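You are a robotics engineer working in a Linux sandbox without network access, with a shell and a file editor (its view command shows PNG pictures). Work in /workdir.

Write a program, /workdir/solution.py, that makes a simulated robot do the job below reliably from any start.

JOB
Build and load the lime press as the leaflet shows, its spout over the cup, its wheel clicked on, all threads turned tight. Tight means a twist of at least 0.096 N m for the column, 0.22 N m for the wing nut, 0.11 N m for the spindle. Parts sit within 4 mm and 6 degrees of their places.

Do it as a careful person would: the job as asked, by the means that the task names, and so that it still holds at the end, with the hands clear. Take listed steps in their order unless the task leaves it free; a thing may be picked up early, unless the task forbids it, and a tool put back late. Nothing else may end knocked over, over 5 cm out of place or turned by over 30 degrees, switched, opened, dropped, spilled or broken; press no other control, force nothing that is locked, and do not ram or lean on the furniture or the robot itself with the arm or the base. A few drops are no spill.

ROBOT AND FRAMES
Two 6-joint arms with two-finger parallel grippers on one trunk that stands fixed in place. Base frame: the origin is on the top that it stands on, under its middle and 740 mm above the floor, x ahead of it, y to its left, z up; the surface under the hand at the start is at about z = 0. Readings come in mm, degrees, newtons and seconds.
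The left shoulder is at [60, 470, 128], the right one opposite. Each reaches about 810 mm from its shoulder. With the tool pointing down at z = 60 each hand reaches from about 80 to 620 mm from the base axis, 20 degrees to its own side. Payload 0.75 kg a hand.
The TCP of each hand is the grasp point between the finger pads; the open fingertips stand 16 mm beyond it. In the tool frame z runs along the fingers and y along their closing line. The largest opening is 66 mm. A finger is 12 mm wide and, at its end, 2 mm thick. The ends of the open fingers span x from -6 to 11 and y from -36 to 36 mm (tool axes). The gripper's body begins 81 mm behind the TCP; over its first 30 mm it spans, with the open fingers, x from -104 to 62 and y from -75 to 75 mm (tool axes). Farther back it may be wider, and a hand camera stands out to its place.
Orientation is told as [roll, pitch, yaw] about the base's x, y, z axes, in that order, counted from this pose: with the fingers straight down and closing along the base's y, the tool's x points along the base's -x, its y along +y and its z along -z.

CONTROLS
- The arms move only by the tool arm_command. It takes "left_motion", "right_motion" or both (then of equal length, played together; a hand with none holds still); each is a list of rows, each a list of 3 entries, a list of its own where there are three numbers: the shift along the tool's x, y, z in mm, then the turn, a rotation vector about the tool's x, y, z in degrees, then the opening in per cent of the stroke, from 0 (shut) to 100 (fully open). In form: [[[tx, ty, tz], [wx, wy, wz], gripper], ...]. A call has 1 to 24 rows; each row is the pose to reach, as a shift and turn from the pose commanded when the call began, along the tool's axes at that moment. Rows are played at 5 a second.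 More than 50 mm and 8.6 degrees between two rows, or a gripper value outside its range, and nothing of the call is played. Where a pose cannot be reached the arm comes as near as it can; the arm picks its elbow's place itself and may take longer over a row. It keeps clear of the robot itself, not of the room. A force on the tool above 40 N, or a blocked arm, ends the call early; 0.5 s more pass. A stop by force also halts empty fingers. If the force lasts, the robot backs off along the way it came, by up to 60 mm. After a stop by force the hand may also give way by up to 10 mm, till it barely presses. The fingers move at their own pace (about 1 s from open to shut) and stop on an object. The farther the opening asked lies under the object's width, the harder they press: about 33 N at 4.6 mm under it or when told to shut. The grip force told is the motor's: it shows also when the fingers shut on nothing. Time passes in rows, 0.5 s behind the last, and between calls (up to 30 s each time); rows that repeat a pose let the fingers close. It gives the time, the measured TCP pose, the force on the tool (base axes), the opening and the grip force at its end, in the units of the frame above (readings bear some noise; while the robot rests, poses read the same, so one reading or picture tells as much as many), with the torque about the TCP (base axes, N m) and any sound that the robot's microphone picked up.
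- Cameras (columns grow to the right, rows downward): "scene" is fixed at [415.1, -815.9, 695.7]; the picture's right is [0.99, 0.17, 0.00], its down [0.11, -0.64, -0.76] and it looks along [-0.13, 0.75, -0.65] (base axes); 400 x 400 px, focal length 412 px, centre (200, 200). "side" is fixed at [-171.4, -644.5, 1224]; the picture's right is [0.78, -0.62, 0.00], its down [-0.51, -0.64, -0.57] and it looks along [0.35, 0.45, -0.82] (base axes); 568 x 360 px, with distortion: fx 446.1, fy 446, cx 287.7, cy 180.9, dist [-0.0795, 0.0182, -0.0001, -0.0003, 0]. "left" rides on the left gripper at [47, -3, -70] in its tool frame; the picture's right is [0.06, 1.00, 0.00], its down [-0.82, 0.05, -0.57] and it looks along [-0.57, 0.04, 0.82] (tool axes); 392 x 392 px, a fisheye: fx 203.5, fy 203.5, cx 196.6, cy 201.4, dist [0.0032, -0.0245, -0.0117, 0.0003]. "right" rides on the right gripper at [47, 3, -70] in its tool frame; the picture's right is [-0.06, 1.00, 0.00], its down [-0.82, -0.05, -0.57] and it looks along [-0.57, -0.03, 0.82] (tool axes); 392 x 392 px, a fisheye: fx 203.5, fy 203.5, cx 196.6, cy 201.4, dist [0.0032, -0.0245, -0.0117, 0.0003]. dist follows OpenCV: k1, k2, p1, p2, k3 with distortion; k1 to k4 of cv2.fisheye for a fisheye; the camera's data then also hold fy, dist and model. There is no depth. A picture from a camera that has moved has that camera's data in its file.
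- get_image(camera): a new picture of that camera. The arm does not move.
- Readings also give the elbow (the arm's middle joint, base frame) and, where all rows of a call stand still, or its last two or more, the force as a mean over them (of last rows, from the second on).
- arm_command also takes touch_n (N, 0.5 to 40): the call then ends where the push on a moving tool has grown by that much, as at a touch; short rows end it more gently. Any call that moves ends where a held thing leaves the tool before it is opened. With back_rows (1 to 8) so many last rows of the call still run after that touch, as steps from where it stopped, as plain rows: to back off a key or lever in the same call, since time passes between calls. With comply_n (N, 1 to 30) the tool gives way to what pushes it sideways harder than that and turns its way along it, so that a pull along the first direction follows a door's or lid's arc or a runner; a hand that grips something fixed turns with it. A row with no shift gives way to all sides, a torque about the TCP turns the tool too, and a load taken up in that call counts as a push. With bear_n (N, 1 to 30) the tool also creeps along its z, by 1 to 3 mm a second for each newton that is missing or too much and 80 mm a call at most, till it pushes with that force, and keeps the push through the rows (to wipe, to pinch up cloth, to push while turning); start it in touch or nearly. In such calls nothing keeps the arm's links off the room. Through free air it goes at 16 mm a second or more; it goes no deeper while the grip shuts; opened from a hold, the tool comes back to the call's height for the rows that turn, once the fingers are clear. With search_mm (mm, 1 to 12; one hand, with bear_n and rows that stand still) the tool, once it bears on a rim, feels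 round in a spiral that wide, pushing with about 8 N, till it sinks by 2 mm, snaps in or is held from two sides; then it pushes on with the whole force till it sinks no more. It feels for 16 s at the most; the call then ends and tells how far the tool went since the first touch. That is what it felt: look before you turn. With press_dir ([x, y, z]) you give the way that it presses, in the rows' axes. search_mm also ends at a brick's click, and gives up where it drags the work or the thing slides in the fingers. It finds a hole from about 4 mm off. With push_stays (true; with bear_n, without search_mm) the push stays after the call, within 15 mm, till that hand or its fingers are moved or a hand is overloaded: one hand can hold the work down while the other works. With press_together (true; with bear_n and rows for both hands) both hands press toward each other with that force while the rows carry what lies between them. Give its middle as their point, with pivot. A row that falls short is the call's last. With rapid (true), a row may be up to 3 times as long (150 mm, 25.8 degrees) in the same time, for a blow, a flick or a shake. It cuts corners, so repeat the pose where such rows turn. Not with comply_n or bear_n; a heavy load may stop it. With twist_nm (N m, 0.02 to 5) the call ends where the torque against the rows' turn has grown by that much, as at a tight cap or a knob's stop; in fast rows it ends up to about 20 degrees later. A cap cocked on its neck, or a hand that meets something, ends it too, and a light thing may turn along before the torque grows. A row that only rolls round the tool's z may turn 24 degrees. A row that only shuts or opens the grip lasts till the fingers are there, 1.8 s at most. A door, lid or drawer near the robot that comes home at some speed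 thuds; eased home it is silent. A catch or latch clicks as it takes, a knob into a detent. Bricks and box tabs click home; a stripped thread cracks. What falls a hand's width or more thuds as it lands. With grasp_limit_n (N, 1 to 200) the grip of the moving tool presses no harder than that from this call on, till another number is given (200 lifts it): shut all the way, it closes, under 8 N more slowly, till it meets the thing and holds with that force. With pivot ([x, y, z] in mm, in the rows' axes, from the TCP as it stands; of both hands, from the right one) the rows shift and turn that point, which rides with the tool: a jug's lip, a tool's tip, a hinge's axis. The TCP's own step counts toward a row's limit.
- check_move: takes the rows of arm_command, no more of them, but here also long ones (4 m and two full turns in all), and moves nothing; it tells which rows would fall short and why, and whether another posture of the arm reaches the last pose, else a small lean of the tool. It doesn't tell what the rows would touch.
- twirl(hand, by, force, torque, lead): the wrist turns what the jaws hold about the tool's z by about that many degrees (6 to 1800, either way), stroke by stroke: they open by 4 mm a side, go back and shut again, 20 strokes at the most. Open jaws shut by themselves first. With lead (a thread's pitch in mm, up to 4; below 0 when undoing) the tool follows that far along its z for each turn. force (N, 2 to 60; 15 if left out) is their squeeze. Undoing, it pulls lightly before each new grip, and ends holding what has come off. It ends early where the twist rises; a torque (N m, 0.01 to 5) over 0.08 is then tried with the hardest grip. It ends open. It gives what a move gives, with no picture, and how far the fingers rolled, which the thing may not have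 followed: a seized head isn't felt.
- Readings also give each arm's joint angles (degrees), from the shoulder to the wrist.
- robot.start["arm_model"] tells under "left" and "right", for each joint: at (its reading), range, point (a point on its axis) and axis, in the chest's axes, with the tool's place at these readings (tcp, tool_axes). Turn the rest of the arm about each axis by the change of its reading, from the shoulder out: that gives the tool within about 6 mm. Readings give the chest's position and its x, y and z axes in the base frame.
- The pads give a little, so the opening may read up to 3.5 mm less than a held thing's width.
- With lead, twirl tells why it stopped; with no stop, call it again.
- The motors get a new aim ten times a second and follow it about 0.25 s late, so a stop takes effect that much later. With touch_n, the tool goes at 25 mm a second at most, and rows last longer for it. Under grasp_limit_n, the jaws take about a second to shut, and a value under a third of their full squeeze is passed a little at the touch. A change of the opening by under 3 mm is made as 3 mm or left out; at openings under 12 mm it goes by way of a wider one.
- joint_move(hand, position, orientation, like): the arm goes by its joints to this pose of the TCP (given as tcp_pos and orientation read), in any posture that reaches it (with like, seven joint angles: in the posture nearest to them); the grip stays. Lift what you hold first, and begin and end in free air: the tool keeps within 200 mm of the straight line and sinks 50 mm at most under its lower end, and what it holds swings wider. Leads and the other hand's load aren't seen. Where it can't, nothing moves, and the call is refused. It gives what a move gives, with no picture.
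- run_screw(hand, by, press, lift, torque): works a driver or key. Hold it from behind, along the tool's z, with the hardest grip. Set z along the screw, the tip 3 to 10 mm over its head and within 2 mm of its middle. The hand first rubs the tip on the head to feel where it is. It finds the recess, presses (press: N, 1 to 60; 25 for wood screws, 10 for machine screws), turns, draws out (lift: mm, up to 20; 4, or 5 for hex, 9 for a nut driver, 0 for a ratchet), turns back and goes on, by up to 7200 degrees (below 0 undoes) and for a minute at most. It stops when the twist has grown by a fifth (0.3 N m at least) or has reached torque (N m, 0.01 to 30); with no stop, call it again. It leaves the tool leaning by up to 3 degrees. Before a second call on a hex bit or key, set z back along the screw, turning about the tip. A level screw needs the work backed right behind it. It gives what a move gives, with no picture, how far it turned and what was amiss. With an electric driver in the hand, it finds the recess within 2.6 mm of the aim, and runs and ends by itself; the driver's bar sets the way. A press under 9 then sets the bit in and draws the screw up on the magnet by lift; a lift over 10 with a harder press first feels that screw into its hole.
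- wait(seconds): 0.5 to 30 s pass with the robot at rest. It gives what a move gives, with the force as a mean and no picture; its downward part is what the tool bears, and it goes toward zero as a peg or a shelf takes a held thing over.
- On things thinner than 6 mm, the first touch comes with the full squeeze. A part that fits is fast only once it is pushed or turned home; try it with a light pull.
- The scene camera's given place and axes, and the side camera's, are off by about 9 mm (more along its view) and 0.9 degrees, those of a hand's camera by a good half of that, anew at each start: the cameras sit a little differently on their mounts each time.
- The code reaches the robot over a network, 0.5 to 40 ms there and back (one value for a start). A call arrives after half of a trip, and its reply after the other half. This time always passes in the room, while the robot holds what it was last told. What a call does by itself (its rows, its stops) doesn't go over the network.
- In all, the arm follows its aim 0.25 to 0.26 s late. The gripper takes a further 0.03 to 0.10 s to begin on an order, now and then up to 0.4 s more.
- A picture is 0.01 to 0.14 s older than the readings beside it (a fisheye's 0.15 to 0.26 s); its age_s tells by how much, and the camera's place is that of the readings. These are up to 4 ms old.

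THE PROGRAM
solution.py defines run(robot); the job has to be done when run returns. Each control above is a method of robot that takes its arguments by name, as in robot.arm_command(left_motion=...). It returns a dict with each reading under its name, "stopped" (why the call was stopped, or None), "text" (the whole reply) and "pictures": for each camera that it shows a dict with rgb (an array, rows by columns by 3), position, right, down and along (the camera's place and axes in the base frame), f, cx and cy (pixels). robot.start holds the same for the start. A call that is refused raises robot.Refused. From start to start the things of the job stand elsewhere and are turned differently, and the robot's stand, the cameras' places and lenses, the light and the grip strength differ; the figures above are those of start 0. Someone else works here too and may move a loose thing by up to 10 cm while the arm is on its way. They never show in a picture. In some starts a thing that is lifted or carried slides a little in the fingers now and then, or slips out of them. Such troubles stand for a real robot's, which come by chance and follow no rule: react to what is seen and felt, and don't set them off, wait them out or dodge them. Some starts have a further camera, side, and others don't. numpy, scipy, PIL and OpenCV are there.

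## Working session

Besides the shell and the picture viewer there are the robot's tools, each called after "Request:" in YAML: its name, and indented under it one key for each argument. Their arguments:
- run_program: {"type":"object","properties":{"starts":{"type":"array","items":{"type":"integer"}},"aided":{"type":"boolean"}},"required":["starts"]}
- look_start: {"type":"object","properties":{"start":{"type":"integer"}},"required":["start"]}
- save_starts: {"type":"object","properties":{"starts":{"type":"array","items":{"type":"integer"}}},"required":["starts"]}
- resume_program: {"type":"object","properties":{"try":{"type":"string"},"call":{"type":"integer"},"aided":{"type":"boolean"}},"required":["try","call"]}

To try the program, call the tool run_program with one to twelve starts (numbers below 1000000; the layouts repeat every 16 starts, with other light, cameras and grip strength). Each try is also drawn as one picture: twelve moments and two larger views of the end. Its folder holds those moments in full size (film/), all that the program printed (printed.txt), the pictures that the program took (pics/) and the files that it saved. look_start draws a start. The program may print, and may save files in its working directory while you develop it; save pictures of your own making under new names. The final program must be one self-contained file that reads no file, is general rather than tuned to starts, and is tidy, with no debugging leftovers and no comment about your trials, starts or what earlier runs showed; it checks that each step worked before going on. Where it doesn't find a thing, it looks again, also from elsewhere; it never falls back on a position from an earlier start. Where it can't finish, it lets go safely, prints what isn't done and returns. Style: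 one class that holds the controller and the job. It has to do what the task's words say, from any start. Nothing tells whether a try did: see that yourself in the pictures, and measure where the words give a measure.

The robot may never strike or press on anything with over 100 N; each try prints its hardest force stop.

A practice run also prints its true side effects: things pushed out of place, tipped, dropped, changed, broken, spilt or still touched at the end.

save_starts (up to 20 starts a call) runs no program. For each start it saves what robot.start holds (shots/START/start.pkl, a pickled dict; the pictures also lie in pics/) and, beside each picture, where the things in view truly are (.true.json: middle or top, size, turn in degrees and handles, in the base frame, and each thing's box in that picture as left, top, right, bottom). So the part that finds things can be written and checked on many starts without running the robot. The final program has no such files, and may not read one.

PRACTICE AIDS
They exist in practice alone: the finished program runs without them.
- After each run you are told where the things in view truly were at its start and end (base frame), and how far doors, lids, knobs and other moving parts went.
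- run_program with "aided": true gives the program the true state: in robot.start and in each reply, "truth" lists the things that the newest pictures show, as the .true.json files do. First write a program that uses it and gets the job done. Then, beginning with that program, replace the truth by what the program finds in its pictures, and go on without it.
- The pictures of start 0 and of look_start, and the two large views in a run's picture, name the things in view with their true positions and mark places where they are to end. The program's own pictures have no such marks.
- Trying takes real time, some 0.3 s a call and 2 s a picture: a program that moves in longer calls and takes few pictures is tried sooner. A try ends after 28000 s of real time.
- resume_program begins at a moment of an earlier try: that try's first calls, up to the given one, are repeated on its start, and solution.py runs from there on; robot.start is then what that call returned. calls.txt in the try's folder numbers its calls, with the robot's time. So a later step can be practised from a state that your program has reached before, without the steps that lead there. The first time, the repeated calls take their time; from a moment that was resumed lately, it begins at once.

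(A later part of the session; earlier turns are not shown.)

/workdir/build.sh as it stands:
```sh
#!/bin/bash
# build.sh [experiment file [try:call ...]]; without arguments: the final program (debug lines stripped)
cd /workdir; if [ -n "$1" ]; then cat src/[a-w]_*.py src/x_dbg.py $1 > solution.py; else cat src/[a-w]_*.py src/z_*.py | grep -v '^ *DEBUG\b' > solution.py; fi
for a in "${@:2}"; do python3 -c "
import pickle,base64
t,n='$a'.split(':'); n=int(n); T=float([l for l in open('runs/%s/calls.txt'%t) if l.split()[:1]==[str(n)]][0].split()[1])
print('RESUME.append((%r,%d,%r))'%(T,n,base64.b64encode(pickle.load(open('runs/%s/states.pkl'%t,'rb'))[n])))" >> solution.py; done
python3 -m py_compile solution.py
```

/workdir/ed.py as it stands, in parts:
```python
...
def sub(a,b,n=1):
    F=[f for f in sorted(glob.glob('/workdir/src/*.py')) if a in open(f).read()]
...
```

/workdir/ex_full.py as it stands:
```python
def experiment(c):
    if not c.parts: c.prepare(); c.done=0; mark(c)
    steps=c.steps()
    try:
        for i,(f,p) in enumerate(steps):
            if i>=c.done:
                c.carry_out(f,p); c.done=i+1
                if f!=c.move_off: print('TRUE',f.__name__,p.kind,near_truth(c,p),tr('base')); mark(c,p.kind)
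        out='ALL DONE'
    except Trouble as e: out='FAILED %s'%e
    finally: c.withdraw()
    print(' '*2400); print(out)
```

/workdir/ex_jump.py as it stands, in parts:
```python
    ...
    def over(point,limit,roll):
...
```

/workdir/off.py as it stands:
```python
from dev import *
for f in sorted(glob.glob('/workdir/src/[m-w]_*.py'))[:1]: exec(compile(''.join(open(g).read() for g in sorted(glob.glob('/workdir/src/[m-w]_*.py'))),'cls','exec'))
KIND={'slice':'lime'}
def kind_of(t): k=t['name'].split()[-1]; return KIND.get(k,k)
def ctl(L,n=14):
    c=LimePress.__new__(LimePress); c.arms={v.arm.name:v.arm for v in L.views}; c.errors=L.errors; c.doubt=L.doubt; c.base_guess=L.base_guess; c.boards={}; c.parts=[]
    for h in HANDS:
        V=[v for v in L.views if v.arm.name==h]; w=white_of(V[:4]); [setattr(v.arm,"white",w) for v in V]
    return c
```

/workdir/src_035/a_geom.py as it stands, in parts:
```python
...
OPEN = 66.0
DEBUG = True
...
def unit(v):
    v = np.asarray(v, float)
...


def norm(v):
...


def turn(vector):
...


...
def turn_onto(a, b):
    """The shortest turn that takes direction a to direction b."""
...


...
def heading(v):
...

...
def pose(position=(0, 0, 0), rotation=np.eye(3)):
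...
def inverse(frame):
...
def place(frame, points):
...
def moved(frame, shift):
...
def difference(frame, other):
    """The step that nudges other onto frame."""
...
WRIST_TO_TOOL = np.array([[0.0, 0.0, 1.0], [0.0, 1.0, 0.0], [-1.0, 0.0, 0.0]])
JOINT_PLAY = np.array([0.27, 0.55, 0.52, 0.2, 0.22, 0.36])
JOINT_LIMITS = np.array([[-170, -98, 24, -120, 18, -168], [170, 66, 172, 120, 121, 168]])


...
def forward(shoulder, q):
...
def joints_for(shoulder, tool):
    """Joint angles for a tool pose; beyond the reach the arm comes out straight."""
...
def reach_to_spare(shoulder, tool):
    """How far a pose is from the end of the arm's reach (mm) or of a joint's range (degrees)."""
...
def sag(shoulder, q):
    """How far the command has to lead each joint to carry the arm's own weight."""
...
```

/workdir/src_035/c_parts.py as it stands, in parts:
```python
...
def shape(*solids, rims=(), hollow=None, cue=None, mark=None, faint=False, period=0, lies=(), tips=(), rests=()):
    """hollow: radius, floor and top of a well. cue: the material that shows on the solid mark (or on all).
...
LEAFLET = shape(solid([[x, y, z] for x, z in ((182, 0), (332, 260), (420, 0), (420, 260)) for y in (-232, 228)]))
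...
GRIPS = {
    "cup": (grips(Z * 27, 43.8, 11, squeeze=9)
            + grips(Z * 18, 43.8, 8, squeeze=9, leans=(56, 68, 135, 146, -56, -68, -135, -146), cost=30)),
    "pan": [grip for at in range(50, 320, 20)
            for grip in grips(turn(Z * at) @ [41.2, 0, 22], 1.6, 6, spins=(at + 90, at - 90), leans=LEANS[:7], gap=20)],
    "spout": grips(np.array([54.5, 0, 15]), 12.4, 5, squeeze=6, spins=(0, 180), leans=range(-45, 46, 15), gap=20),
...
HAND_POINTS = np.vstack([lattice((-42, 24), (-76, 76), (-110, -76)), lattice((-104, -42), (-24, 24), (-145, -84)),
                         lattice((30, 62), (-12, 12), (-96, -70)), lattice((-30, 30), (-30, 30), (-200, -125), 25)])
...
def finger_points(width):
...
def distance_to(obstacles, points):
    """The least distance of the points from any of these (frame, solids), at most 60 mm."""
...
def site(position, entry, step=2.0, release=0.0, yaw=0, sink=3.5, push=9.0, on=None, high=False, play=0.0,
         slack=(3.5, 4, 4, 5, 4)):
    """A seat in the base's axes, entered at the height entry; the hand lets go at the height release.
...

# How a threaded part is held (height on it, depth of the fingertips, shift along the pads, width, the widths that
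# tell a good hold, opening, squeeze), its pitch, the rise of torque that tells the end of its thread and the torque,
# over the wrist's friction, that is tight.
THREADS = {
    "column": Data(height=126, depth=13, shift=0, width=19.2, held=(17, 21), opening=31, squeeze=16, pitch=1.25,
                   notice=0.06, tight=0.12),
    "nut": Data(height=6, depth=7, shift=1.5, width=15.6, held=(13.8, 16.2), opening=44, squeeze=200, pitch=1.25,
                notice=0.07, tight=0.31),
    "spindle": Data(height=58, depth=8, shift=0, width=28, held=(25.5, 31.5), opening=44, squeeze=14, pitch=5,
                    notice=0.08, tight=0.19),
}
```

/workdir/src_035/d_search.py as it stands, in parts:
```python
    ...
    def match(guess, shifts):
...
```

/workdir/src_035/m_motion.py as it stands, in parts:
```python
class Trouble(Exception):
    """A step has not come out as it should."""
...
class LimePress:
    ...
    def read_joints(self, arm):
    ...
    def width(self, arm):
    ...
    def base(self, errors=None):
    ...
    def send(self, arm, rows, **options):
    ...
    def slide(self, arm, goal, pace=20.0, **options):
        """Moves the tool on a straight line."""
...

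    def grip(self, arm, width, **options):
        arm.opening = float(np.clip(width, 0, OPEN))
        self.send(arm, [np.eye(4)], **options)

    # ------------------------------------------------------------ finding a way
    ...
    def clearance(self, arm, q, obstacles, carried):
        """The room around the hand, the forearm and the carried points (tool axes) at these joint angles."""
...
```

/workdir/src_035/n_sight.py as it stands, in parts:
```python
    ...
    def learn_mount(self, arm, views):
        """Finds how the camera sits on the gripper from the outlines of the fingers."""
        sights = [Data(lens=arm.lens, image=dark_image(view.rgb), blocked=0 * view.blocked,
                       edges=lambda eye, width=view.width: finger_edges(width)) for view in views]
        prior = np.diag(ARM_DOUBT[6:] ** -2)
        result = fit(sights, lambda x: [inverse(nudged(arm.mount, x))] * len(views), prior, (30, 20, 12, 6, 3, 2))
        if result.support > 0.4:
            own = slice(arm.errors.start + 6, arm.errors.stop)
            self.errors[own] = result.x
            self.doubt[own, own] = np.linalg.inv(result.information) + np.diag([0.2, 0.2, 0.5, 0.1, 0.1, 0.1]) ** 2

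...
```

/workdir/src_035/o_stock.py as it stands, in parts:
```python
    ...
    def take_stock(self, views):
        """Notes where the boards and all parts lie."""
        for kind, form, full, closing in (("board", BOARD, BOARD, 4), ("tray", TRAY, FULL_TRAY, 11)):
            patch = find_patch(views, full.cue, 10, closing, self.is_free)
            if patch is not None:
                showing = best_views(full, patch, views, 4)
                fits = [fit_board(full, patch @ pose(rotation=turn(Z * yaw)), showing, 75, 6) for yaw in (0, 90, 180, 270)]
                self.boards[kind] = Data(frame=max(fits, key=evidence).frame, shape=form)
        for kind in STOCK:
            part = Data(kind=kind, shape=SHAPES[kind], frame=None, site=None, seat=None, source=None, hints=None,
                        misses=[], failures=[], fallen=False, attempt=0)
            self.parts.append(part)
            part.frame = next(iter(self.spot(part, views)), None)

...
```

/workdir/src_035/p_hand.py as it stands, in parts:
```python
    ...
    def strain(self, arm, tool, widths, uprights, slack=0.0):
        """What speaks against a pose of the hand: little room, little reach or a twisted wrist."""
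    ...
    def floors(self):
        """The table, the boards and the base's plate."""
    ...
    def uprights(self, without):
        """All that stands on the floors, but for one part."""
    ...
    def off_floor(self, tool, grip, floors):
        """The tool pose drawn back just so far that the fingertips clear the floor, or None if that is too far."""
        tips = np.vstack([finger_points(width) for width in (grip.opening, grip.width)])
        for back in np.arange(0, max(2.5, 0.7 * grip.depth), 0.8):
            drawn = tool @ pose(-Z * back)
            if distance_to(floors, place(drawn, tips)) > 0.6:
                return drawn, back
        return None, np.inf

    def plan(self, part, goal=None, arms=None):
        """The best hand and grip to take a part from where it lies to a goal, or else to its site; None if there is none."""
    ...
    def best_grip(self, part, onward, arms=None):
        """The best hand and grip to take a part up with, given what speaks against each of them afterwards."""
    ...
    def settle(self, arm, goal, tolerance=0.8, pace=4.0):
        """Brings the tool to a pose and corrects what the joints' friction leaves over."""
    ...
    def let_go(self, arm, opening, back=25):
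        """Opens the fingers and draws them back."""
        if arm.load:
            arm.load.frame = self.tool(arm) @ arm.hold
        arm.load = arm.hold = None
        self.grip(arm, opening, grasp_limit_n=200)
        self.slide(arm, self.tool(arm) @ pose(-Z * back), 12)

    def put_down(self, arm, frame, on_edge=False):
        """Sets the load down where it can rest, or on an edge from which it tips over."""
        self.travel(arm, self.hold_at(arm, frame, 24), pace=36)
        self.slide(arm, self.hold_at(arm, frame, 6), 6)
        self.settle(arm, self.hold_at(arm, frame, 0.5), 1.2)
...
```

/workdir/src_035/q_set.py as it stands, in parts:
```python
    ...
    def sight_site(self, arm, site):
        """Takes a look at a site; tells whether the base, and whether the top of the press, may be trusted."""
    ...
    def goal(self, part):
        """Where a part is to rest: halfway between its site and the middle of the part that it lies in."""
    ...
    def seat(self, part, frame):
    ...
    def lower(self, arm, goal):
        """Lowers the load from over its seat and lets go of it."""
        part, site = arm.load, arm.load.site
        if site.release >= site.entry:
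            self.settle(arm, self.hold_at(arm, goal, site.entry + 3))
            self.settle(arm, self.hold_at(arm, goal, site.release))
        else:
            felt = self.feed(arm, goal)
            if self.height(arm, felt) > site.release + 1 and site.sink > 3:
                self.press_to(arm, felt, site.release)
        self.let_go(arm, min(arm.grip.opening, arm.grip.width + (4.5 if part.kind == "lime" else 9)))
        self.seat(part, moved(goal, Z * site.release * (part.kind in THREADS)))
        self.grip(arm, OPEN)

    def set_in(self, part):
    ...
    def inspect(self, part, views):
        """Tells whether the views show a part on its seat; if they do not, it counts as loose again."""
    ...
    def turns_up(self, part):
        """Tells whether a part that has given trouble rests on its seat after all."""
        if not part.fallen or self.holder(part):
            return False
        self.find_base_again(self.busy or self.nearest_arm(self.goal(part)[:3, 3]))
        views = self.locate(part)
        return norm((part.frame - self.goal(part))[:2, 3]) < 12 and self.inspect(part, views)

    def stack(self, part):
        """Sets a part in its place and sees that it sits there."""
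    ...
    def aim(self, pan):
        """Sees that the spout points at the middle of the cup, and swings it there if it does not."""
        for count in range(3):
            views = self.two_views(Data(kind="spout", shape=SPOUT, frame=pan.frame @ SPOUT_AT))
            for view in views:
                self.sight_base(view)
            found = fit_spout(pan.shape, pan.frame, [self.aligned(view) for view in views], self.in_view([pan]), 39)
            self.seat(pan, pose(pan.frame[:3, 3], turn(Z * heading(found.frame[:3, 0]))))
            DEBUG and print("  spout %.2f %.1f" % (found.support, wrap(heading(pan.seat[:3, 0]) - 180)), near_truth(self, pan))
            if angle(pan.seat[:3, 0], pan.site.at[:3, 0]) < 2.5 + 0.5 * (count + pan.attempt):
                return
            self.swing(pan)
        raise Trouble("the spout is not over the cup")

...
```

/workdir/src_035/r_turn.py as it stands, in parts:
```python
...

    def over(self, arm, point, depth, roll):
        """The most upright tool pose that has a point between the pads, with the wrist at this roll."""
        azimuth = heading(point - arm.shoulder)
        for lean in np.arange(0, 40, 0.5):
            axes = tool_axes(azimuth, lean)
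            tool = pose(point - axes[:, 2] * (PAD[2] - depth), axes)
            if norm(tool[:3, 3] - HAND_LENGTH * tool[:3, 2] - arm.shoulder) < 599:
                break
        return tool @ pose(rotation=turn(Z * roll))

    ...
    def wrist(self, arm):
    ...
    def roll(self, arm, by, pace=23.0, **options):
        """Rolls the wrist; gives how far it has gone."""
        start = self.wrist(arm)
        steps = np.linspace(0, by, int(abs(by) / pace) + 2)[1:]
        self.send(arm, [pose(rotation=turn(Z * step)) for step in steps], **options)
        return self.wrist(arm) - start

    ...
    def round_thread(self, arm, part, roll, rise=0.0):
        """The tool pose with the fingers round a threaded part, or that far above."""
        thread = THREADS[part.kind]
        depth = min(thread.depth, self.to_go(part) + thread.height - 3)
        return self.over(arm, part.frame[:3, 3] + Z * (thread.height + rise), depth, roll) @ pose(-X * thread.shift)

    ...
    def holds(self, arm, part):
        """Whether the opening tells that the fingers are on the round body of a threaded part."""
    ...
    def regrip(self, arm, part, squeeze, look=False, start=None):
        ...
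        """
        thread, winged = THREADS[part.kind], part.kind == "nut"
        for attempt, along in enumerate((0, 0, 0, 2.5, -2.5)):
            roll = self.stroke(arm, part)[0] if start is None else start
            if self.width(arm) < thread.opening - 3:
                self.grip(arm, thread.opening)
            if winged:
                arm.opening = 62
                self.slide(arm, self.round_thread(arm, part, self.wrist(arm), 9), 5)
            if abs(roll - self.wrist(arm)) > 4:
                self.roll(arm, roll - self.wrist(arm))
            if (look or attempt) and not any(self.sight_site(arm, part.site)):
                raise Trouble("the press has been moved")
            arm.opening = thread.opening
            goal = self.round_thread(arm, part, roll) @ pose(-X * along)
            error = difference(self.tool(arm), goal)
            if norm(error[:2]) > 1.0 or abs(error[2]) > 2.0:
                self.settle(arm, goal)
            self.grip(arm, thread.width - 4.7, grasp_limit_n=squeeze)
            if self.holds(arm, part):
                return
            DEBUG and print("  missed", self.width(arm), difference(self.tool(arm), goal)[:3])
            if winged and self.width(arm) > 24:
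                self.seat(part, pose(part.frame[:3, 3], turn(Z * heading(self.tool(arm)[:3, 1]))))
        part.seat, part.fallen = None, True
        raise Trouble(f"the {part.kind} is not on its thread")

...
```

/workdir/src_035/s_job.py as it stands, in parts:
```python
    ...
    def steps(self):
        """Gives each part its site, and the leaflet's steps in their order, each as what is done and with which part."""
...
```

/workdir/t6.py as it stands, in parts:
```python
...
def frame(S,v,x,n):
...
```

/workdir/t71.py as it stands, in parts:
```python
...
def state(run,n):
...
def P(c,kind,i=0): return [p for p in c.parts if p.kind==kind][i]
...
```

```bash
cd /workdir && grep -h -A1 "measure washer" runs/03[345]_start*/printed.txt | grep -v "^--" | awk '/measure washer/{m=$0; next} {print m " ==> " $0}' | cut -c1-150 | awk 'NR%3==0' | head -40; sed -n 201,215p runs/035_start56/printed.txt | cut -c1-170; sed -n 187,216p runs/035_start57/printed.txt | cut -c1-150; sed -n 232,259p runs/035_start57/printed.txt | cut -c1-150 | head -12
```

```text
  measure washer [ 284.4 -200.    23.3] [0.08, 0.05, 1.0] support 0.82 colour 0.74 ==>   plan washer right lean 20 w 22 cost 15
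  measure washer [ 277.9 -145.4   22.8] [0.0, 0.0, 1.0] support 0.67 colour 0.71 ==>   plan washer right lean 10 w 22 cost 8
  measure washer [ 349.1 -156.7   23.1] [-0.02, 0.1, 0.99] support 0.94 colour 0.81 ==>   plan washer right lean 38 w 22 cost 26
  measure washer [ 217.3 -214.    23. ] [0.09, 0.01, 1.0] support 0.95 colour 0.81 ==>   plan washer right lean 0 w 22 cost 3
  measure washer [ 275.5 -168.1   23.4] [0.09, 0.01, 1.0] support 0.92 colour 0.80 ==>   plan washer right lean 10 w 22 cost 8
  measure washer [ 277.5 -151.4   23. ] [-0.04, 0.1, 0.99] support 0.89 colour 0.79 ==>   plan washer left lean 20 w 22 cost 15
  measure washer [ 229.4 -195.9   24. ] [0.1, -0.01, 0.99] support 0.75 colour 0.72 ==>   plan washer right lean 20 w 22 cost 15
  measure washer [ 289.9 -194.1   23.3] [0.0, 0.0, 1.0] support 0.81 colour 0.81 ==>   plan washer right lean 0 w 22 cost 4
  measure washer [ 284.3 -200.4   23.5] [0.11, 0.05, 0.99] support 0.90 colour 0.80 ==>   plan washer right lean 0 w 22 cost 0
  measure washer [ 263.5 -139.1   22.6] [0.0, -0.0, 1.0] support 0.73 colour 0.67 ==>   board 0.71 [-2.5 11.4  3.6]
  measure washer [272.8 -90.4  23.4] [0.08, -0.07, 0.99] support 0.87 colour 0.77 ==>   last look 0.69 0.82 [ 0.2 -0.3 -0.7  1.1  0.6  0. ] [ 0.1 -0.8
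  measure washer [272.8 -90.8  23.1] [0.1, -0.05, 0.99] support 0.87 colour 0.76 ==>   last look 0.77 0.75 [ 0.   0.1 -0.1  0.9 -0.  -0.6] [ 0.1 -0.2 
  measure washer [ 265.2 -138.3   22.8] [0.1, -0.07, 0.99] support 0.78 colour 0.75 ==>   last look 0.65 0.65 [-0.2  0.7  0.   0.8  0.7 -0.5] [ 0.2 -0
  measure washer [ 331.9 -148.9    7.3] [-0.0, -0.0, 1.0] support 0.67 colour 0.69 ==>   nudge [-1.  -0.3  0. ] [ 348.1 -147.5   30.5] cost 178
  measure washer [ 295.6 -164.6   12.2] [0.0, -0.0, 1.0] support 0.72 colour 0.76 ==>   plan washer right lean 0 w 22 cost 16
  measure washer [ 313.8 -125.5   23. ] [0.0, 0.0, 1.0] support 0.80 colour 0.83 ==>   plan washer right lean 10 w 22 cost 10
  measure washer [ 274.1 -249.8   23.2] [0.08, -0.03, 1.0] support 0.89 colour 0.81 ==>   plan washer right lean 10 w 22 cost 8
  measure washer [ 310.2 -235.3   22.8] [0.0, 0.0, 1.0] support 0.70 colour 0.73 ==>   plan washer right lean 0 w 22 cost 3
  measure washer [ 289.2 -194.7   23.2] [-0.0, 0.0, 1.0] support 0.76 colour 0.74 ==>   plan washer right lean 20 w 22 cost 17
  measure washer [ 334.6 -194.2   23.1] [0.05, 0.07, 1.0] support 0.75 colour 0.75 ==>   plan washer right lean 0 w 22 cost 7
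  measure washer [ 272.1 -145.2   22.8] [0.0, 0.0, 1.0] support 0.82 colour 0.72 ==>   plan washer left lean 20 w 22 cost 18
  measure washer [ 331.6 -145.2   23.6] [0.11, 0.03, 0.99] support 0.90 colour 0.79 ==>   plan washer right lean 10 w 22 cost 16
  measure washer [ 454.7 -194.6   11.7] [0.0, 0.0, 1.0] support 0.82 colour 0.80 ==>   nudge [0.9 0.5 0. ] [ 439.9 -203.1   30.5] cost 91
  measure washer [273.8 -90.8  21.6] [0.0, -0.0, 1.0] support 0.79 colour 0.72 ==>   plan washer left lean 10 w 22 cost 9
  measure washer [ 278.6 -145.1   22.6] [0.0, 0.0, 1.0] support 0.81 colour 0.73 ==>   plan washer left lean 20 w 22 cost 18
  measure washer [ 273.1 -146.9   22.8] [0.09, 0.05, 1.0] support 0.90 colour 0.79 ==>   plan washer left lean 20 w 22 cost 18
  measure washer [ 332.7 -147.1   21.6] [0.03, 0.05, 1.0] support 0.75 colour 0.72 ==>   plan washer right lean 10 w 22 cost 11
  measure washer [ 348.7 -157.6   22.3] [0.0, 0.0, 1.0] support 0.75 colour 0.70 ==>   plan washer right lean 38 w 22 cost 27
  measure washer [ 424.6 -471.9    1.2] [0.0, -0.0, 1.0] support 0.81 colour 0.76 ==>   nudge [-1.  0.  0.] [ 449.6 -471.9   20.5] cost 90
  measure washer [ 416.1 -471.5    1.7] [0.0, 0.0, 1.0] support 0.69 colour 0.68 ==>   nudge [1. 0. 0.] [ 404.6 -471.5   18.5] cost 90
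  measure washer [ 412.4 -500.     1.8] [-0.0, -0.0, 1.0] support 0.86 colour 0.72 ==>   plan washer right lean 0 w 22 cost 12
  measure washer [ 330.1 -256.2   23.4] [-0.02, 0.06, 1.0] support 0.90 colour 0.82 ==>   plan washer right lean 10 w 22 cost 16
  measure washer [ 415.7 -471.7    1.2] [0.0, -0.0, 1.0] support 0.79 colour 0.74
  nudge [-0. -1.  0.] [ 424.2 -453.7   18.5] cost 90
  measure washer [ 412.4 -500.     1.8] [-0.0, -0.0, 1.0] support 0.86 colour 0.72
  plan washer right lean 0 w 22 cost 12
  last look 0.72 0.61 [ 0.3 -0.1 -0.3  0.6  0.2 -0.1] [ 0.4 -0.2 -0.5  0.   0.  -0. ]
  grasp [ 0.9 -0.3 -1.2 -0.4 -0.4  0.2] w 20.7 f 32.9 [0.5, -0.8, 8.6]
  hold 0.73 72 [-0.3 -0.1  0.1 -0.1  0.3 -0. ]
  poke [0. 0. 0.] at [-0.6 -0.8 22.7] reached -1.0 [3.0, 4.2, 6.8]
  poke [ 0.4  0.5 -1. ] at [ 0.8  0.1 19.6] reached -6.7 [2.7, 2.9, 0.8]
  hold 0.80 70 [ 0.  -0.  -0.4 -0.   0.3  0. ]
  inspect washer 0.72 0.80 [0.5 0.3] [ 0.5  1.2 -1.2  0.1  0. ]
TRUE stack washer ([23.0, -70.0, 170.0], -88.0, 0)
== mark 1060 t=1456 wall=1655 washer
  measure nut [ 344.5 -225.5   21.4] [0.0, 0.0, 1.0] support 0.87 colour 0.91
  plan nut right lean 38 w 39 cost 18
== mark 897 t=1188 wall=1512 washer
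  measure nut [ 163.8 -407.6    9.4] [-0.0, 0.0, 1.0] support 0.72 colour 0.65
  nudge [-0.3  1.   0. ] [ 179.3 -432.4   18.5] cost 2
  measure nut [ 157.2 -392.3    9.3] [-0.0, -0.0, 1.0] support 0.85 colour 0.80
  nudge [-0.3  1.   0. ] [ 171.6 -413.3   18.5] cost -30
  [1296 1240s] right hand out of reach, approached as far as the arm can: row 4 (row 4: the arm would meet the robot's body; short by 6.0 mm and 3.0 d
  [1297 1241s] right hand out of reach, approached as far as the arm can: row 1 (row 1: the arm would meet the robot's body; short by 9.0 mm and 1.0 d
  [1298 1242s] right hand out of reach, approached as far as the arm can: row 1 (row 1: the arm would meet the robot's body; short by 8.0 mm and 1.0 d
  [1299 1243s] right hand out of reach, approached as far as the arm can: row 1 (row 1: the arm would meet the robot's body; short by 8.0 mm and 1.0 d
  [1300 1243s] right hand out of reach, approached as far as the arm can: row 1 (row 1: the arm would meet the robot's body; short by 8.0 mm and 1.0 d
  [1301 1244s] right hand out of reach, approached as far as the arm can: row 1 (row 1: the arm would meet the robot's body; short by 8.0 mm and 1.0 d
  [1302 1245s] right hand out of reach, approached as far as the arm can: row 1 (row 1: the arm would meet the robot's body; short by 7.0 mm and 1.0 d
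  measure nut [ 166.9 -378.     2.9] [-0.16, 0.17, 0.97] support 0.46 colour 0.40
  measure nut [ 157.2 -392.5    8.6] [-0.0, 0.0, 1.0] support 0.78 colour 0.87
  measure nut [ 156.9 -392.5   11.8] [-0.0, 0.0, 1.0] support 0.79 colour 0.75
  nudge [-0.7  0.7  0. ] [ 174.2 -397.8   18.5] cost -32
  measure nut [ 132.6 -372.7   10.3] [0.0, -0.0, 1.0] support 0.88 colour 0.50
  plan nut right lean -30 w 15.6 cost 18
  last look 0.87 0.89 [-0.3  0.5 -0.5  0.1  0.3 -0.1] [-0.1  0.4 -0.1 -0.  -0.  -0.1]
  grasp [-0.2  0.6  0.3  0.2  0.  -0.3] w 15.0 f 28.6 [-0.5, 2.9, 15.2]
  hold 0.27 66 [-0.3  0.1  0.6 -0.9 -0.3  2. ]
  poke [0. 0. 0.] at [-1.8 -0.5 18.1] reached 4.1 [2.0, 2.2, 8.7]
  poke [ 0.2 -0.   4.1] at [-0.2 -0.5 17.8] reached 0.3 [3.8, 2.7, 5.8]
  poke [1.5 0.7 4.1] at [-0.2 -0.  16.3] reached 0.4 [4.0, 1.9, 6.7]
  poke [0.2 1.5 4.1] at [-0.9 -1.3 16.8] reached 0.2 [2.4, 2.4, 6.3]
  poke [-1.1  0.7  4.1] at [ 0.3  0.5 16.7] reached -1.8 [2.8, 5.0, 5.4]
  poke [-1.1 -0.8  4.1] at [-0.1  1.7 18.2] reached 0.1 [3.0, 3.6, 4.4]
  poke [ 0.2 -1.5  4.1] at [-0.4  0.9 20. ] reached 0.1 [3.2, 0.4, 8.5]
  poke [ 1.5 -0.8  4.1] at [ 0.3  0.8 14.1] reached 0.0 [3.2, 3.1, 6.0]
the nut does not go into its place.
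  measure nut [264.5  82.3  40.1] [-0.21, 0.21, 0.96] support 0.53 colour 0.27
  measure nut [269.1  92.7  11.6] [-0.0, 0.0, 1.0] support 0.83 colour 0.94
  measure nut [269.2  92.5  11.9] [-0.0, 0.0, 1.0] support 0.82 colour 0.97
  nudge [1. 0. 0.] [238.7  92.5  18.5] cost 40
  measure nut [296.3  92.1  12.1] [0.0, -0.0, 1.0] support 0.80 colour 0.96
  plan nut left lean -20 w 15.6 cost 31
  last look 0.82 0.86 [0.1 0.1 0.  0.  0.1 0.2] [ 0.1  0.2 -0.5 -0.  -0.   0.1]
  grasp [ 1.  -2.   2.8 -0.5 -0.3 -0.5] w 14.7 f 28.5 [-0.1, -0.1, 10.7]
  hold 0.85 82 [-0.1 -0.  -1.9 -1.8  3.2  4.7]
  poke [0. 0. 0.] at [-0.8  0.1 20.7] reached -5.6 [2.3, -3.2, 1.5]
  wind nut left lean 0.4 start -103 friction 0.03
  stroke 0 gone 179 left 6.9 M 0.08 w 15.2 [ 0.4  0.  -2.3] ([23.0, 70.0, 188.0], -135.0, 0)
```

```bash
cd /workdir && cat t71.py; cat t72.py | head -40; grep -h "measure spindle" runs/035_start62/printed.txt | head -5; grep -h "measure spindle" runs/03[34]_start{46,30,14}/printed.txt 2>/dev/null | head; python3 - <<'E'
import glob,re,collections
st=collections.defaultdict(list)
for f in glob.glob('runs/03[345]_start*/printed.txt'):
    kind=None
    L=open(f).read().split('\n')
    for i,l in enumerate(L):
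        m=re.match(r'  plan (\w+)',l)
        if m: kind=m.group(1)
        m=re.match(r'  hold ([\d.]+)',l)
        if m: st[kind].append(float(m.group(1)))
import numpy as np
for k,v in st.items(): print(k,len(v),np.sort(v)[:12].round(2).tolist(),np.median(v))
E
```

```text
from off import *
import zlib,re,random
def near_truth(c,p): return ''
def state(run,n):
    S=pickle.load(open(f'runs/{run}/states.pkl','rb')); c=LimePress.__new__(LimePress); vars(c).update(pickle.loads(zlib.decompress(S[n])))
    for p in c.parts: p.shape=SHAPES[p.kind]
    for k,b in c.boards.items(): b.shape=TRAY if k=='tray' else BOARD
    c.reply={'left_grip_width':66,'right_grip_width':66,'time':1}
    c.allowed=lambda *a:True
    for a in c.arms.values(): setpose(c,a,c.facing(a,10,270,230))
    return c
def setpose(c,a,T):
    M=T[:3,:3]@DOWN; h=a.name
    c.reply[h+'_tcp_pos']=T[:3,3]; c.reply[h+'_orientation']=np.degrees([np.arctan2(M[2,1],M[2,2]),-np.arcsin(M[2,0]),np.arctan2(M[1,0],M[0,0])])
def marks(run,name): return [int(m) for m in re.findall(r'== mark (\d+) \S+ \S+ %s\n'%name,open(f'runs/{run}/printed.txt').read())]
def P(c,kind,i=0): return [p for p in c.parts if p.kind==kind][i]
if __name__=='__main__':
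  for run in ['033_start%d'%s for s in (16,17,18,20,21,23,24,25,27,28,30,31)]:
    for name in ('pan','plunger'):
        for mk in marks(run,name):
            c=state(run,mk); c.steps(); pan=P(c,'pan'); out=[]
            for yaw in (-18,-6,6,18):
                pan.frame=c.goal(pan)@pose(rotation=turn(Z*yaw)); aimed=c.goal(pan)
                obstacles, back = c.uprights(pan) + [(pan.frame, pan.shape.solids[:2])], pose(-Z * 35)
                options = [(grip.cost + sum(c.strain(arm, frame @ tool, (grip.opening, grip.width), obstacles) for frame in (pan.frame, aimed) for tool in (grip.tool, grip.tool @ back)), arm, grip) for arm in c.arms.values() for grip in GRIPS["spout"]]
                cost,arm,grip=min(options,key=lambda o:o[0]); out.append('%s %d %.0f'%(arm.name[0],grip.lean,cost))
            pan.frame=c.goal(pan); sp=Data(kind="spout", shape=SPOUT, frame=pan.frame @ SPOUT_AT); t=time.time()
            v=[[round(x[0]) for x in c.vantages(a,sp,[])] for a in c.arms.values()]
            print(run,name,out,v,'%.1fs'%(time.time()-t),flush=True)
from t71 import *
L=load('034_start34'); c=state('034_start34',540); c.steps(); part=P(c,'column',1)
for i in (107,114,120):
    part.frame=[f for k,f in L.views[i].parts if k=='column'][1]; part.fallen=True
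    c.boards['tray'].frame=pose([341,-277,0],turn(Z*-3))
    print(place(part.frame,part.shape.middle), c.plan(part))
    def grasp(part,plan,views): print('  grasp',plan.arm.name,plan.grip.lean,plan.grip.point,plan.cost); return plan.arm
    c.grasp=grasp; c.lift=lambda a:a
    def put(arm,goal):
        part.frame=goal; p=c.plan(part); print('  put',place(goal,part.shape.middle),goal[:3,2],p and (p.arm.name,p.grip.lean,p.grip.point,p.cost))
    c.put_down=put; t=time.time()
    print(c.lay_anew(part,[Data(arm=c.arms['right'])],np.inf) if 1 else 0,time.time()-t)
  measure spindle [ 474.9 -355.4   22.3] [-0.98, -0.11, 0.15] support 0.34 colour 0.46
  measure spindle [ 474.7 -355.4   22.3] [-0.98, -0.11, 0.15] support 0.34 colour 0.45
  measure spindle [ 474.7 -355.5   22.4] [-0.98, -0.11, 0.15] support 0.34 colour 0.45
  measure spindle [ 472.5 -354.    26.8] [-0.98, -0.05, 0.21] support 0.33 colour 0.52
  measure spindle [ 474.8 -355.4   22. ] [-0.98, -0.12, 0.15] support 0.44 colour 0.54
  measure spindle [ 471.2 -364.    15.3] [0.21, -0.98, -0.06] support 0.08 colour 0.00
  measure spindle [ 464.3 -295.4   22.4] [-0.99, 0.04, 0.16] support 0.51 colour 0.63
  measure spindle [ 465.  -295.9   22.6] [-0.99, 0.05, 0.16] support 0.51 colour 0.62
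  measure spindle [ 464.6 -293.7   22. ] [-0.98, 0.08, 0.16] support 0.51 colour 0.61
  measure spindle [ 478.5 -304.5   24.6] [-0.92, 0.31, 0.25] support 0.39 colour 0.57
  measure spindle [ 481.4 -304.7   22. ] [-0.94, 0.3, 0.16] support 0.50 colour 0.60
  measure spindle [ 480.2 -305.9   22.4] [-0.96, 0.22, 0.16] support 0.48 colour 0.61
  measure spindle [ 480.  -305.7   22.1] [-0.96, 0.23, 0.16] support 0.49 colour 0.60
  measure spindle [378.6 -71.9 209. ] [-0.0, 0.0, 1.0] support 0.26 colour 0.35
  measure spindle [ 489.  -103.2   12. ] [-0.08, -0.98, 0.16] support 0.46 colour 0.59
cup 39 [0.49, 0.54, 0.58, 0.62, 0.64, 0.65, 0.66, 0.67, 0.67, 0.69, 0.69, 0.69] 0.77
pan 42 [0.45, 0.45, 0.46, 0.48, 0.5, 0.51, 0.53, 0.54, 0.54, 0.55, 0.55, 0.55] 0.61
disc 40 [0.48, 0.55, 0.55, 0.57, 0.58, 0.58, 0.59, 0.6, 0.6, 0.61, 0.61, 0.61] 0.685
basket 77 [0.55, 0.61, 0.61, 0.62, 0.63, 0.64, 0.64, 0.65, 0.65, 0.66, 0.66, 0.66] 0.7
lime 71 [0.55, 0.6, 0.6, 0.62, 0.62, 0.63, 0.63, 0.64, 0.64, 0.64, 0.64, 0.64] 0.7
plunger 35 [0.54, 0.55, 0.57, 0.58, 0.59, 0.6, 0.61, 0.62, 0.62, 0.62, 0.62, 0.62] 0.65
column 96 [0.42, 0.47, 0.5, 0.5, 0.51, 0.51, 0.52, 0.52, 0.52, 0.53, 0.53, 0.55] 0.665
crossbar 31 [0.63, 0.65, 0.7, 0.7, 0.71, 0.71, 0.72, 0.73, 0.75, 0.75, 0.75, 0.76] 0.78
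washer 100 [0.42, 0.46, 0.47, 0.47, 0.48, 0.48, 0.49, 0.5, 0.51, 0.52, 0.53, 0.54] 0.65
nut 63 [0.27, 0.29, 0.5, 0.58, 0.64, 0.66, 0.67, 0.67, 0.67, 0.68, 0.69, 0.69] 0.79
spindle 37 [0.46, 0.46, 0.53, 0.53, 0.54, 0.54, 0.55, 0.56, 0.57, 0.57, 0.57, 0.59] 0.7
wheel 31 [0.53, 0.8, 0.81, 0.84, 0.84, 0.88, 0.89, 0.91, 0.92, 0.92, 0.92, 0.92] 0.94
```

```bash
cd /workdir && ./build.sh ex_full.py && cat off.py | head -20 && cat > t76.py <<'E'
from t71 import *
c=state('035_start62',1984); c.steps(); part=P(c,'spindle')
print('tray',c.boards['tray'].frame[:3,3],heading(c.boards['tray'].frame[:3,0]),'base',c.base()[:3,3],heading(c.base()[:3,0]))
for mid,ax in (((474.7,-354,22.2),(-0.99,-0.06,0.16)),((498.7,-361.8,19),(-0.93,-0.03,0.36)),((464.3,-295.4,22.4),(-0.99,0.04,0.16))):
    R=turn_onto(Z,unit(ax)); part.frame=pose(np.array(mid)-R@part.shape.middle,R); part.failures=[]
    p=c.plan(part); print(mid,'tray coords',place(inverse(c.boards['tray'].frame),mid),'base',place(inverse(c.base()),mid),p and (p.arm.name,p.grip.lean,p.cost))
    p=c.best_grip(part,lambda *a:0); print('   any',p and (p.arm.name,p.grip.lean,p.grip.point,p.cost))
    arm=c.arms['right']; up=c.uprights(part)
    for g in GRIPS['spindle']:
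        tool=part.frame@g.tool
        if tool[2,2]>-0.55 or abs(tool[2,1])>0.2: continue
        print('     ',g.lean,g.point[2],'spare %.0f'%reach_to_spare(arm.shoulder,tool),'off',c.off_floor(tool,g,c.floors())[1],'strain %.0f'%c.strain(arm,tool,(g.opening,g.width),up),'fing %.1f'%distance_to(up,place(tool,finger_points(g.opening))),'hand %.1f'%c.clearance(arm,joints_for(arm.shoulder,tool),up+c.floors(),np.zeros((0,3))), 'leaflet %.1f'%distance_to([(c.base(),LEAFLET.solids)],place(tool,HAND_POINTS)))
E
python3 t76.py; grep -n "board\|  base" runs/035_start62/printed.txt | head -20 | cut -c1-120; ls runs/035_start62 runs/035_start62/film
```

```text
from dev import *
for f in sorted(glob.glob('/workdir/src/[m-w]_*.py'))[:1]: exec(compile(''.join(open(g).read() for g in sorted(glob.glob('/workdir/src/[m-w]_*.py'))),'cls','exec'))
KIND={'slice':'lime'}
def kind_of(t): k=t['name'].split()[-1]; return KIND.get(k,k)
def ctl(L,n=14):
    c=LimePress.__new__(LimePress); c.arms={v.arm.name:v.arm for v in L.views}; c.errors=L.errors; c.doubt=L.doubt; c.base_guess=L.base_guess; c.boards={}; c.parts=[]
    for h in HANDS:
        V=[v for v in L.views if v.arm.name==h]; w=white_of(V[:4]); [setattr(v.arm,"white",w) for v in V]
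    return c
tray [ 368.83 -342.51    0.06] 3.9848956725310933 base [338.97 -56.56   0.  ] -16.15214253484393
(474.7, -354, 22.2) tray coords [104.82 -18.82  22.11] base [ 213.11 -247.94   22.2 ] None
   any None
      -30 58.0 spare -24 off 0.0 strain inf fing -4.4 hand 14.6 leaflet 60.0
      -48 58.0 spare -5 off 0.0 strain inf fing -5.0 hand 30.1 leaflet 30.1
      -56 58.0 spare 5 off 0.0 strain inf fing -5.7 hand 15.3 leaflet 15.3
      -64 58.0 spare 17 off 0.0 strain inf fing -6.6 hand 0.4 leaflet 0.4
      -30 58.0 spare -0 off 0.0 strain inf fing -3.5 hand 16.9 leaflet 60.0
      -48 58.0 spare 7 off 0.0 strain inf fing -3.6 hand 36.8 leaflet 38.4
      -56 58.0 spare 15 off 0.0 strain inf fing -3.4 hand 19.7 leaflet 19.7
      -64 58.0 spare 24 off 0.0 strain inf fing -3.4 hand 0.5 leaflet 0.5
      30 58.0 spare -25 off 0.0 strain inf fing -4.4 hand -0.7 leaflet 60.0
      38 58.0 spare -6 off 0.0 strain inf fing -4.4 hand 8.9 leaflet 52.5
      46 58.0 spare -8 off 0.0 strain inf fing -5.6 hand 28.6 leaflet 41.5
      48 58.0 spare -6 off 0.0 strain inf fing -6.0 hand 33.5 leaflet 38.7
      56 58.0 spare 5 off 0.0 strain inf fing -6.5 hand 30.4 leaflet 30.4
      30 58.0 spare -2 off 0.0 strain inf fing -3.5 hand -3.1 leaflet 60.0
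      38 58.0 spare 5 off 0.0 strain inf fing -3.5 hand 6.1 leaflet 60.0
      46 58.0 spare 6 off 0.0 strain inf fing -3.5 hand 25.4 leaflet 49.5
      48 58.0 spare 7 off 0.0 strain inf fing -3.5 hand 30.2 leaflet 46.6
      56 58.0 spare 14 off 0.0 strain inf fing -3.4 hand 34.6 leaflet 34.6
      64 58.0 spare 3 off 0.0 strain inf fing -7.2 hand 17.8 leaflet 17.8
      75 58.0 spare -1 off 0.0 strain inf fing -7.7 hand 3.7 leaflet 3.7
      64 58.0 spare 22 off 0.0 strain inf fing -3.4 hand 21.9 leaflet 21.9
      75 58.0 spare 13 off 0.0 strain inf fing -3.4 hand 3.7 leaflet 3.7
      64 38.0 spare 2 off 0.0 strain inf fing -0.4 hand 6.6 leaflet 6.6
      75 38.0 spare -2 off 0.0 strain inf fing -3.6 hand -7.2 leaflet -7.2
      90 38.0 spare -4 off 0.0 strain inf fing -8.8 hand -15.0 leaflet -15.0
      64 38.0 spare 20 off 0.0 strain inf fing -5.7 hand 7.2 leaflet 7.2
      75 38.0 spare 12 off 0.0 strain inf fing -6.4 hand -9.0 leaflet -9.0
      90 38.0 spare 6 off 0.0 strain inf fing -9.7 hand -32.2 leaflet -32.2
(498.7, -361.8, 19) tray coords [128.22 -28.27  18.91] base [ 238.34 -248.76   19.  ] None
   any None
      -20 58.0 spare -13 off 0.0 strain inf fing -14.5 hand 10.7 leaflet 44.3
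      -30 58.0 spare -8 off 0.0 strain inf fing -14.5 hand 26.2 leaflet 26.2
      -48 58.0 spare 14 off 0.0 strain inf fing -12.6 hand -9.0 leaflet -9.0
      -56 58.0 spare 25 off 0.0 strain inf fing -12.6 hand -22.4 leaflet -22.4
      -64 58.0 spare 36 off 0.0 strain inf fing -12.6 hand -27.2 leaflet -27.2
      20 58.0 spare -15 off 0.0 strain inf fing -13.0 hand -4.6 leaflet 42.5
      30 58.0 spare -8 off 0.0 strain inf fing -14.4 hand 20.0 leaflet 29.7
      38 58.0 spare -1 off 0.0 strain inf fing -13.9 hand 21.4 leaflet 21.4
      46 58.0 spare 10 off 0.0 strain inf fing -12.6 hand 9.1 leaflet 9.1
      48 58.0 spare 9 off 0.0 strain inf fing -12.6 hand 5.9 leaflet 5.9
      56 58.0 spare 4 off 0.0 strain inf fing -12.6 hand 1.4 leaflet 1.4
      64 58.0 spare 1 off 0.0 strain inf fing -12.6 hand -2.4 leaflet -2.4
      75 58.0 spare -2 off 0.0 strain inf fing -12.7 hand -7.2 leaflet -7.2
      64 38.0 spare 0 off 0.0 strain inf fing -3.2 hand -7.9 leaflet -7.9
      75 38.0 spare -2 off 0.0 strain inf fing -0.8 hand -14.9 leaflet -14.9
      90 38.0 spare -3 off 0.0 strain inf fing -23.4 hand -33.6 leaflet -33.6
(464.3, -295.4, 22.4) tray coords [98.52 40.36 22.31] base [ 186.82 -194.55   22.4 ] ('right', -56, np.float64(26.792244062600016))
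   any ('right', -56, array([ 0.,  0., 58.]), np.float64(20.152425912512534))
      -30 58.0 spare 15 off 0.0 strain 16 fing 11.4 hand 17.7 leaflet 60.0
      -48 58.0 spare 10 off 0.0 strain 11 fing 10.9 hand 33.8 leaflet 55.2
      -56 58.0 spare 15 off 0.0 strain 6 fing 11.0 hand 36.2 leaflet 36.2
      -64 58.0 spare 24 off 0.0 strain 6 fing 11.2 hand 16.8 leaflet 16.8
      30 58.0 spare 15 off 0.0 strain inf fing 11.1 hand -0.0 leaflet 60.0
      38 58.0 spare 9 off 0.0 strain 23 fing 10.5 hand 9.5 leaflet 60.0
      46 58.0 spare 9 off 0.0 strain 14 fing 10.1 hand 19.3 leaflet 60.0
      48 58.0 spare 9 off 0.0 strain 13 fing 10.0 hand 19.1 leaflet 60.0
      56 58.0 spare 15 off 0.0 strain 9 fing 9.9 hand 38.4 leaflet 53.5
      64 58.0 spare 23 off 0.0 strain 6 fing 9.9 hand 40.5 leaflet 40.5
      75 58.0 spare 20 off 0.0 strain 6 fing 10.3 hand 22.1 leaflet 22.1
      64 38.0 spare 24 off 0.0 strain inf fing -3.4 hand 25.2 leaflet 25.2
      75 38.0 spare 19 off 0.0 strain inf fing -3.6 hand 6.2 leaflet 6.2
      90 38.0 spare 12 off 0.0 strain inf fing -3.5 hand -19.6 leaflet -19.6
312:  base True [ 0.8  0.7 -0.2]
runs/035_start62:
calls.txt
film
film.png
log.pkl
pics
printed.txt
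solution.py
states.pkl

runs/035_start62/film:
00_0s.png
01_99s.png
02_206s.png
03_410s.png
04_781s.png
05_1066s.png
06_1616s.png
07_2204s.png
08_2855s.png
09_3352s.png
10_3918s.png
11_4477s.png
```

```bash
cd /workdir && grep -h "  spout" runs/035_start58/printed.txt | head -8 | cut -c1-60; cat ed.py; cp -r src src_036; python3 - <<'E'
from ed import sub
# play bookkeeping for calls that leave the tool in place
sub('''    def grip(self, arm, width, **options):
        arm.opening = float(np.clip(width, 0, OPEN))
        self.send(arm, [np.eye(4)], **options)
''','''    def send_in_place(self, arm, rows, **options):
        """Sends rows that are to leave the hand where it is, and notes how far its joints creep meanwhile."""
        before = self.read_joints(arm)
        self.send(arm, rows, **options)
        now = self.read_joints(arm)
        arm.play = -sag(arm.shoulder, now) if self.reply["stopped"] else arm.play - np.r_[(now - before)[:5], 0]

    def relax(self, arm):
        """Takes back the lead that friction has left in the command, so that the joints do not creep on."""
        q = self.read_joints(arm)
        led, resting = (forward(arm.shoulder, q + sag(arm.shoulder, q) + play) for play in (arm.play, RESTING_PLAY))
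        arm.play = RESTING_PLAY
        self.send_in_place(arm, [inverse(led) @ resting])

    def grip(self, arm, width, **options):
        arm.opening = float(np.clip(width, 0, OPEN))
        self.send_in_place(arm, [np.eye(4)], **options)
''')
sub('''JOINT_PLAY = np.array([0.27, 0.55, 0.52, 0.2, 0.22, 0.36])
''','''JOINT_PLAY = np.array([0.27, 0.55, 0.52, 0.2, 0.22, 0.36])
RESTING_PLAY = np.array([0, 0.12, 0.05, 0, 0, 0])
''')
sub('''        self.send(arm, [pose(rotation=turn(Z * step)) for step in steps], **options)''','''        self.send_in_place(arm, [pose(rotation=turn(Z * step)) for step in steps], **options)''')
sub('''    def over(self, arm, point, depth, roll):
        """The most upright tool pose that has a point between the pads, with the wrist at this roll."""''','''    def over(self, arm, point, depth, roll, reach=599):
        """The most upright tool pose that has a point between the pads, with the wrist at this roll and within reach."""''')
sub('''- arm.shoulder) < 599:''','''- arm.shoulder) < reach:''')
sub('''        return self.over(arm, part.frame[:3, 3] + Z * (thread.height + rise), depth, roll) @ pose(-X * thread.shift)''',
'''        point = part.frame[:3, 3] + Z * (thread.height + rise)
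        return self.over(arm, point, depth, roll, thread.reach) @ pose(-X * thread.shift)''')
sub('''# How a threaded part is held (height on it, depth of the fingertips, shift along the pads, width, the widths that
# tell a good hold, opening, squeeze), its pitch, the rise of torque that tells the end of its thread and the torque,
# over the wrist's friction, that is tight.''','''# How a threaded part is held (height on it, depth of the fingertips, shift along the pads, width, the widths that
# tell a good hold, opening, squeeze, the arm's longest stretch), its pitch, the rise of torque that tells the end of
# its thread and the torque, over the wrist's friction, that is tight.''')
sub('''opening=31, squeeze=16, pitch=1.25,
                   notice''','''opening=31, squeeze=16, reach=599,
                   pitch=1.25, notice''')
sub('''opening=44, squeeze=200, pitch=1.25,
                notice''','''opening=44, squeeze=200, reach=592,
                pitch=1.25, notice''')
sub('''opening=44, squeeze=14, pitch=5,
                    notice''','''opening=44, squeeze=14, reach=599,
                    pitch=5, notice''')
sub('''self.wrist(arm), 9), 5)
            if abs(roll - self.wrist(arm)) > 4:
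                self.roll(arm, roll - self.wrist(arm))
            if (look or attempt) and not any(self.sight_site(arm, part.site)):
                raise Trouble("the press has been moved")
''','''self.wrist(arm), 14), 6)
            if abs(roll - self.wrist(arm)) > 4:
                self.roll(arm, roll - self.wrist(arm), twist_nm=0.25)
                if self.reply["stopped"]:
                    raise Trouble("the open fingers have caught on the press")
            if (look or attempt) and not all(self.sight_site(arm, part.site)):
                raise Trouble("the press is not where it was")
''')
sub('''                self.settle(arm, goal)
            self.grip(arm, thread.width - 4.7''','''                self.settle(arm, goal)
            DEBUG and setattr(self, "was", self.tool(arm))
            self.relax(arm)
            self.grip(arm, thread.width - 4.7''')
sub('''            if self.holds(arm, part):
                return
''','''            DEBUG and winged and print("    regrip", difference(self.was, goal)[:3], difference(self.tool(arm), goal)[:3])
            if self.holds(arm, part):
                return
''')
# release
sub('''arm.grip.width + (4.5 if part.kind == "lime" else 9)))''','''arm.grip.width + dict(disc=3.5, lime=4.5).get(part.kind, 9)))''')
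sub('''        """Opens the fingers and draws them back."""''','''        """Opens the fingers and draws them back; where they jam in something, they first close a little."""''')
sub('''        self.grip(arm, opening, grasp_limit_n=200)
        self.slide(arm, self.tool(arm) @ pose(-Z * back), 12)''','''        self.grip(arm, opening, grasp_limit_n=200)
        if self.width(arm) < opening - 2:
            self.grip(arm, opening)
        if self.width(arm) < opening - 2:
            DEBUG and print("  jam", self.width(arm), opening)
            self.grip(arm, self.width(arm) - 3)
        self.slide(arm, self.tool(arm) @ pose(-Z * back), 12)''')
sub('''        """Tells whether a part that has given trouble rests on its seat after all."""''','''        """Tells whether a part that has given trouble rests on its seat after all; if it is far off, checks that seat."""''')
sub('''        return norm((part.frame - self.goal(part))[:2, 3]) < 12 and self.inspect(part, views)''','''        if norm((part.frame - self.goal(part))[:2, 3]) < 12:
            return self.inspect(part, views)
        if part.site.on and part.released:
            self.stack(part.site.on)
        part.released = False
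        return False''')
sub('''        self.seat(part, moved(goal, Z * site.release * (part.kind in THREADS)))
''','''        self.seat(part, moved(goal, Z * site.release * (part.kind in THREADS)))
        part.released = True
''')
sub('''misses=[], failures=[], fallen=False, attempt=0)''','''misses=[], failures=[], fallen=False, released=False, attempt=0)''')
sub('''            self.seat(pan, pose(pan.frame[:3, 3], turn(Z * heading(found.frame[:3, 0]))))
''','''            if found.support < 0.22:
                raise Trouble("the spout is not to be seen")
            self.seat(pan, pose(pan.frame[:3, 3], turn(Z * heading(found.frame[:3, 0]))))
''')
sub('''        if result.support > 0.4:
            arm.hold = inverse(tool) @ result.frame''','''        if result.support > 0.4:
            arm.hold = inverse(tool) @ result.frame
        elif result.support < 0.33 and part.attempt < 4:
            raise Trouble(f"the {part.kind} does not lie in the fingers as it was taken")''')
# washer flat on a floor
sub('''np.arange(0, max(2.5, 0.7 * grip.depth), 0.8)''','''np.arange(0, max(3.3 if grip.low else 2.5, 0.7 * grip.depth), 0.8)''')
E
grep -n "id(grip)" src/*.py
```

```text
  spout 0.71 8.7 ([14.0, -2.0, 66.0], -82.0, 0)
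  spout 0.65 1.1 ([13.0, 0.0, 66.0], -89.0, 0)
  spout 0.12 -36.6 ([15.0, 172.0, 24.0], 87.0, 0)
  spout 0.10 -15.8 ([15.0, 172.0, 24.0], 87.0, 0)
  spout 0.10 -16.1 ([15.0, 172.0, 24.0], 87.0, 0)
  spout 0.11 -14.9 ([15.0, 172.0, 24.0], 87.0, 0)
  spout 0.09 -19.6 ([15.0, 172.0, 24.0], 87.0, 0)
  spout 0.09 -14.2 ([15.0, 172.0, 24.0], 87.0, 0)
import glob
def sub(a,b,n=1):
    F=[f for f in sorted(glob.glob('/workdir/src/*.py')) if a in open(f).read()]
    assert len(F)==1,(F,a); s=open(F[0]).read(); assert n!=1 or s.count(a)==1,(s.count(a),a); open(F[0],'w').write(s.replace(a,b))
src/p_hand.py:171:            key = (arm.name, (grip.lean, grip.width, grip.point[2]) if len(goals) > 2 else id(grip))
```

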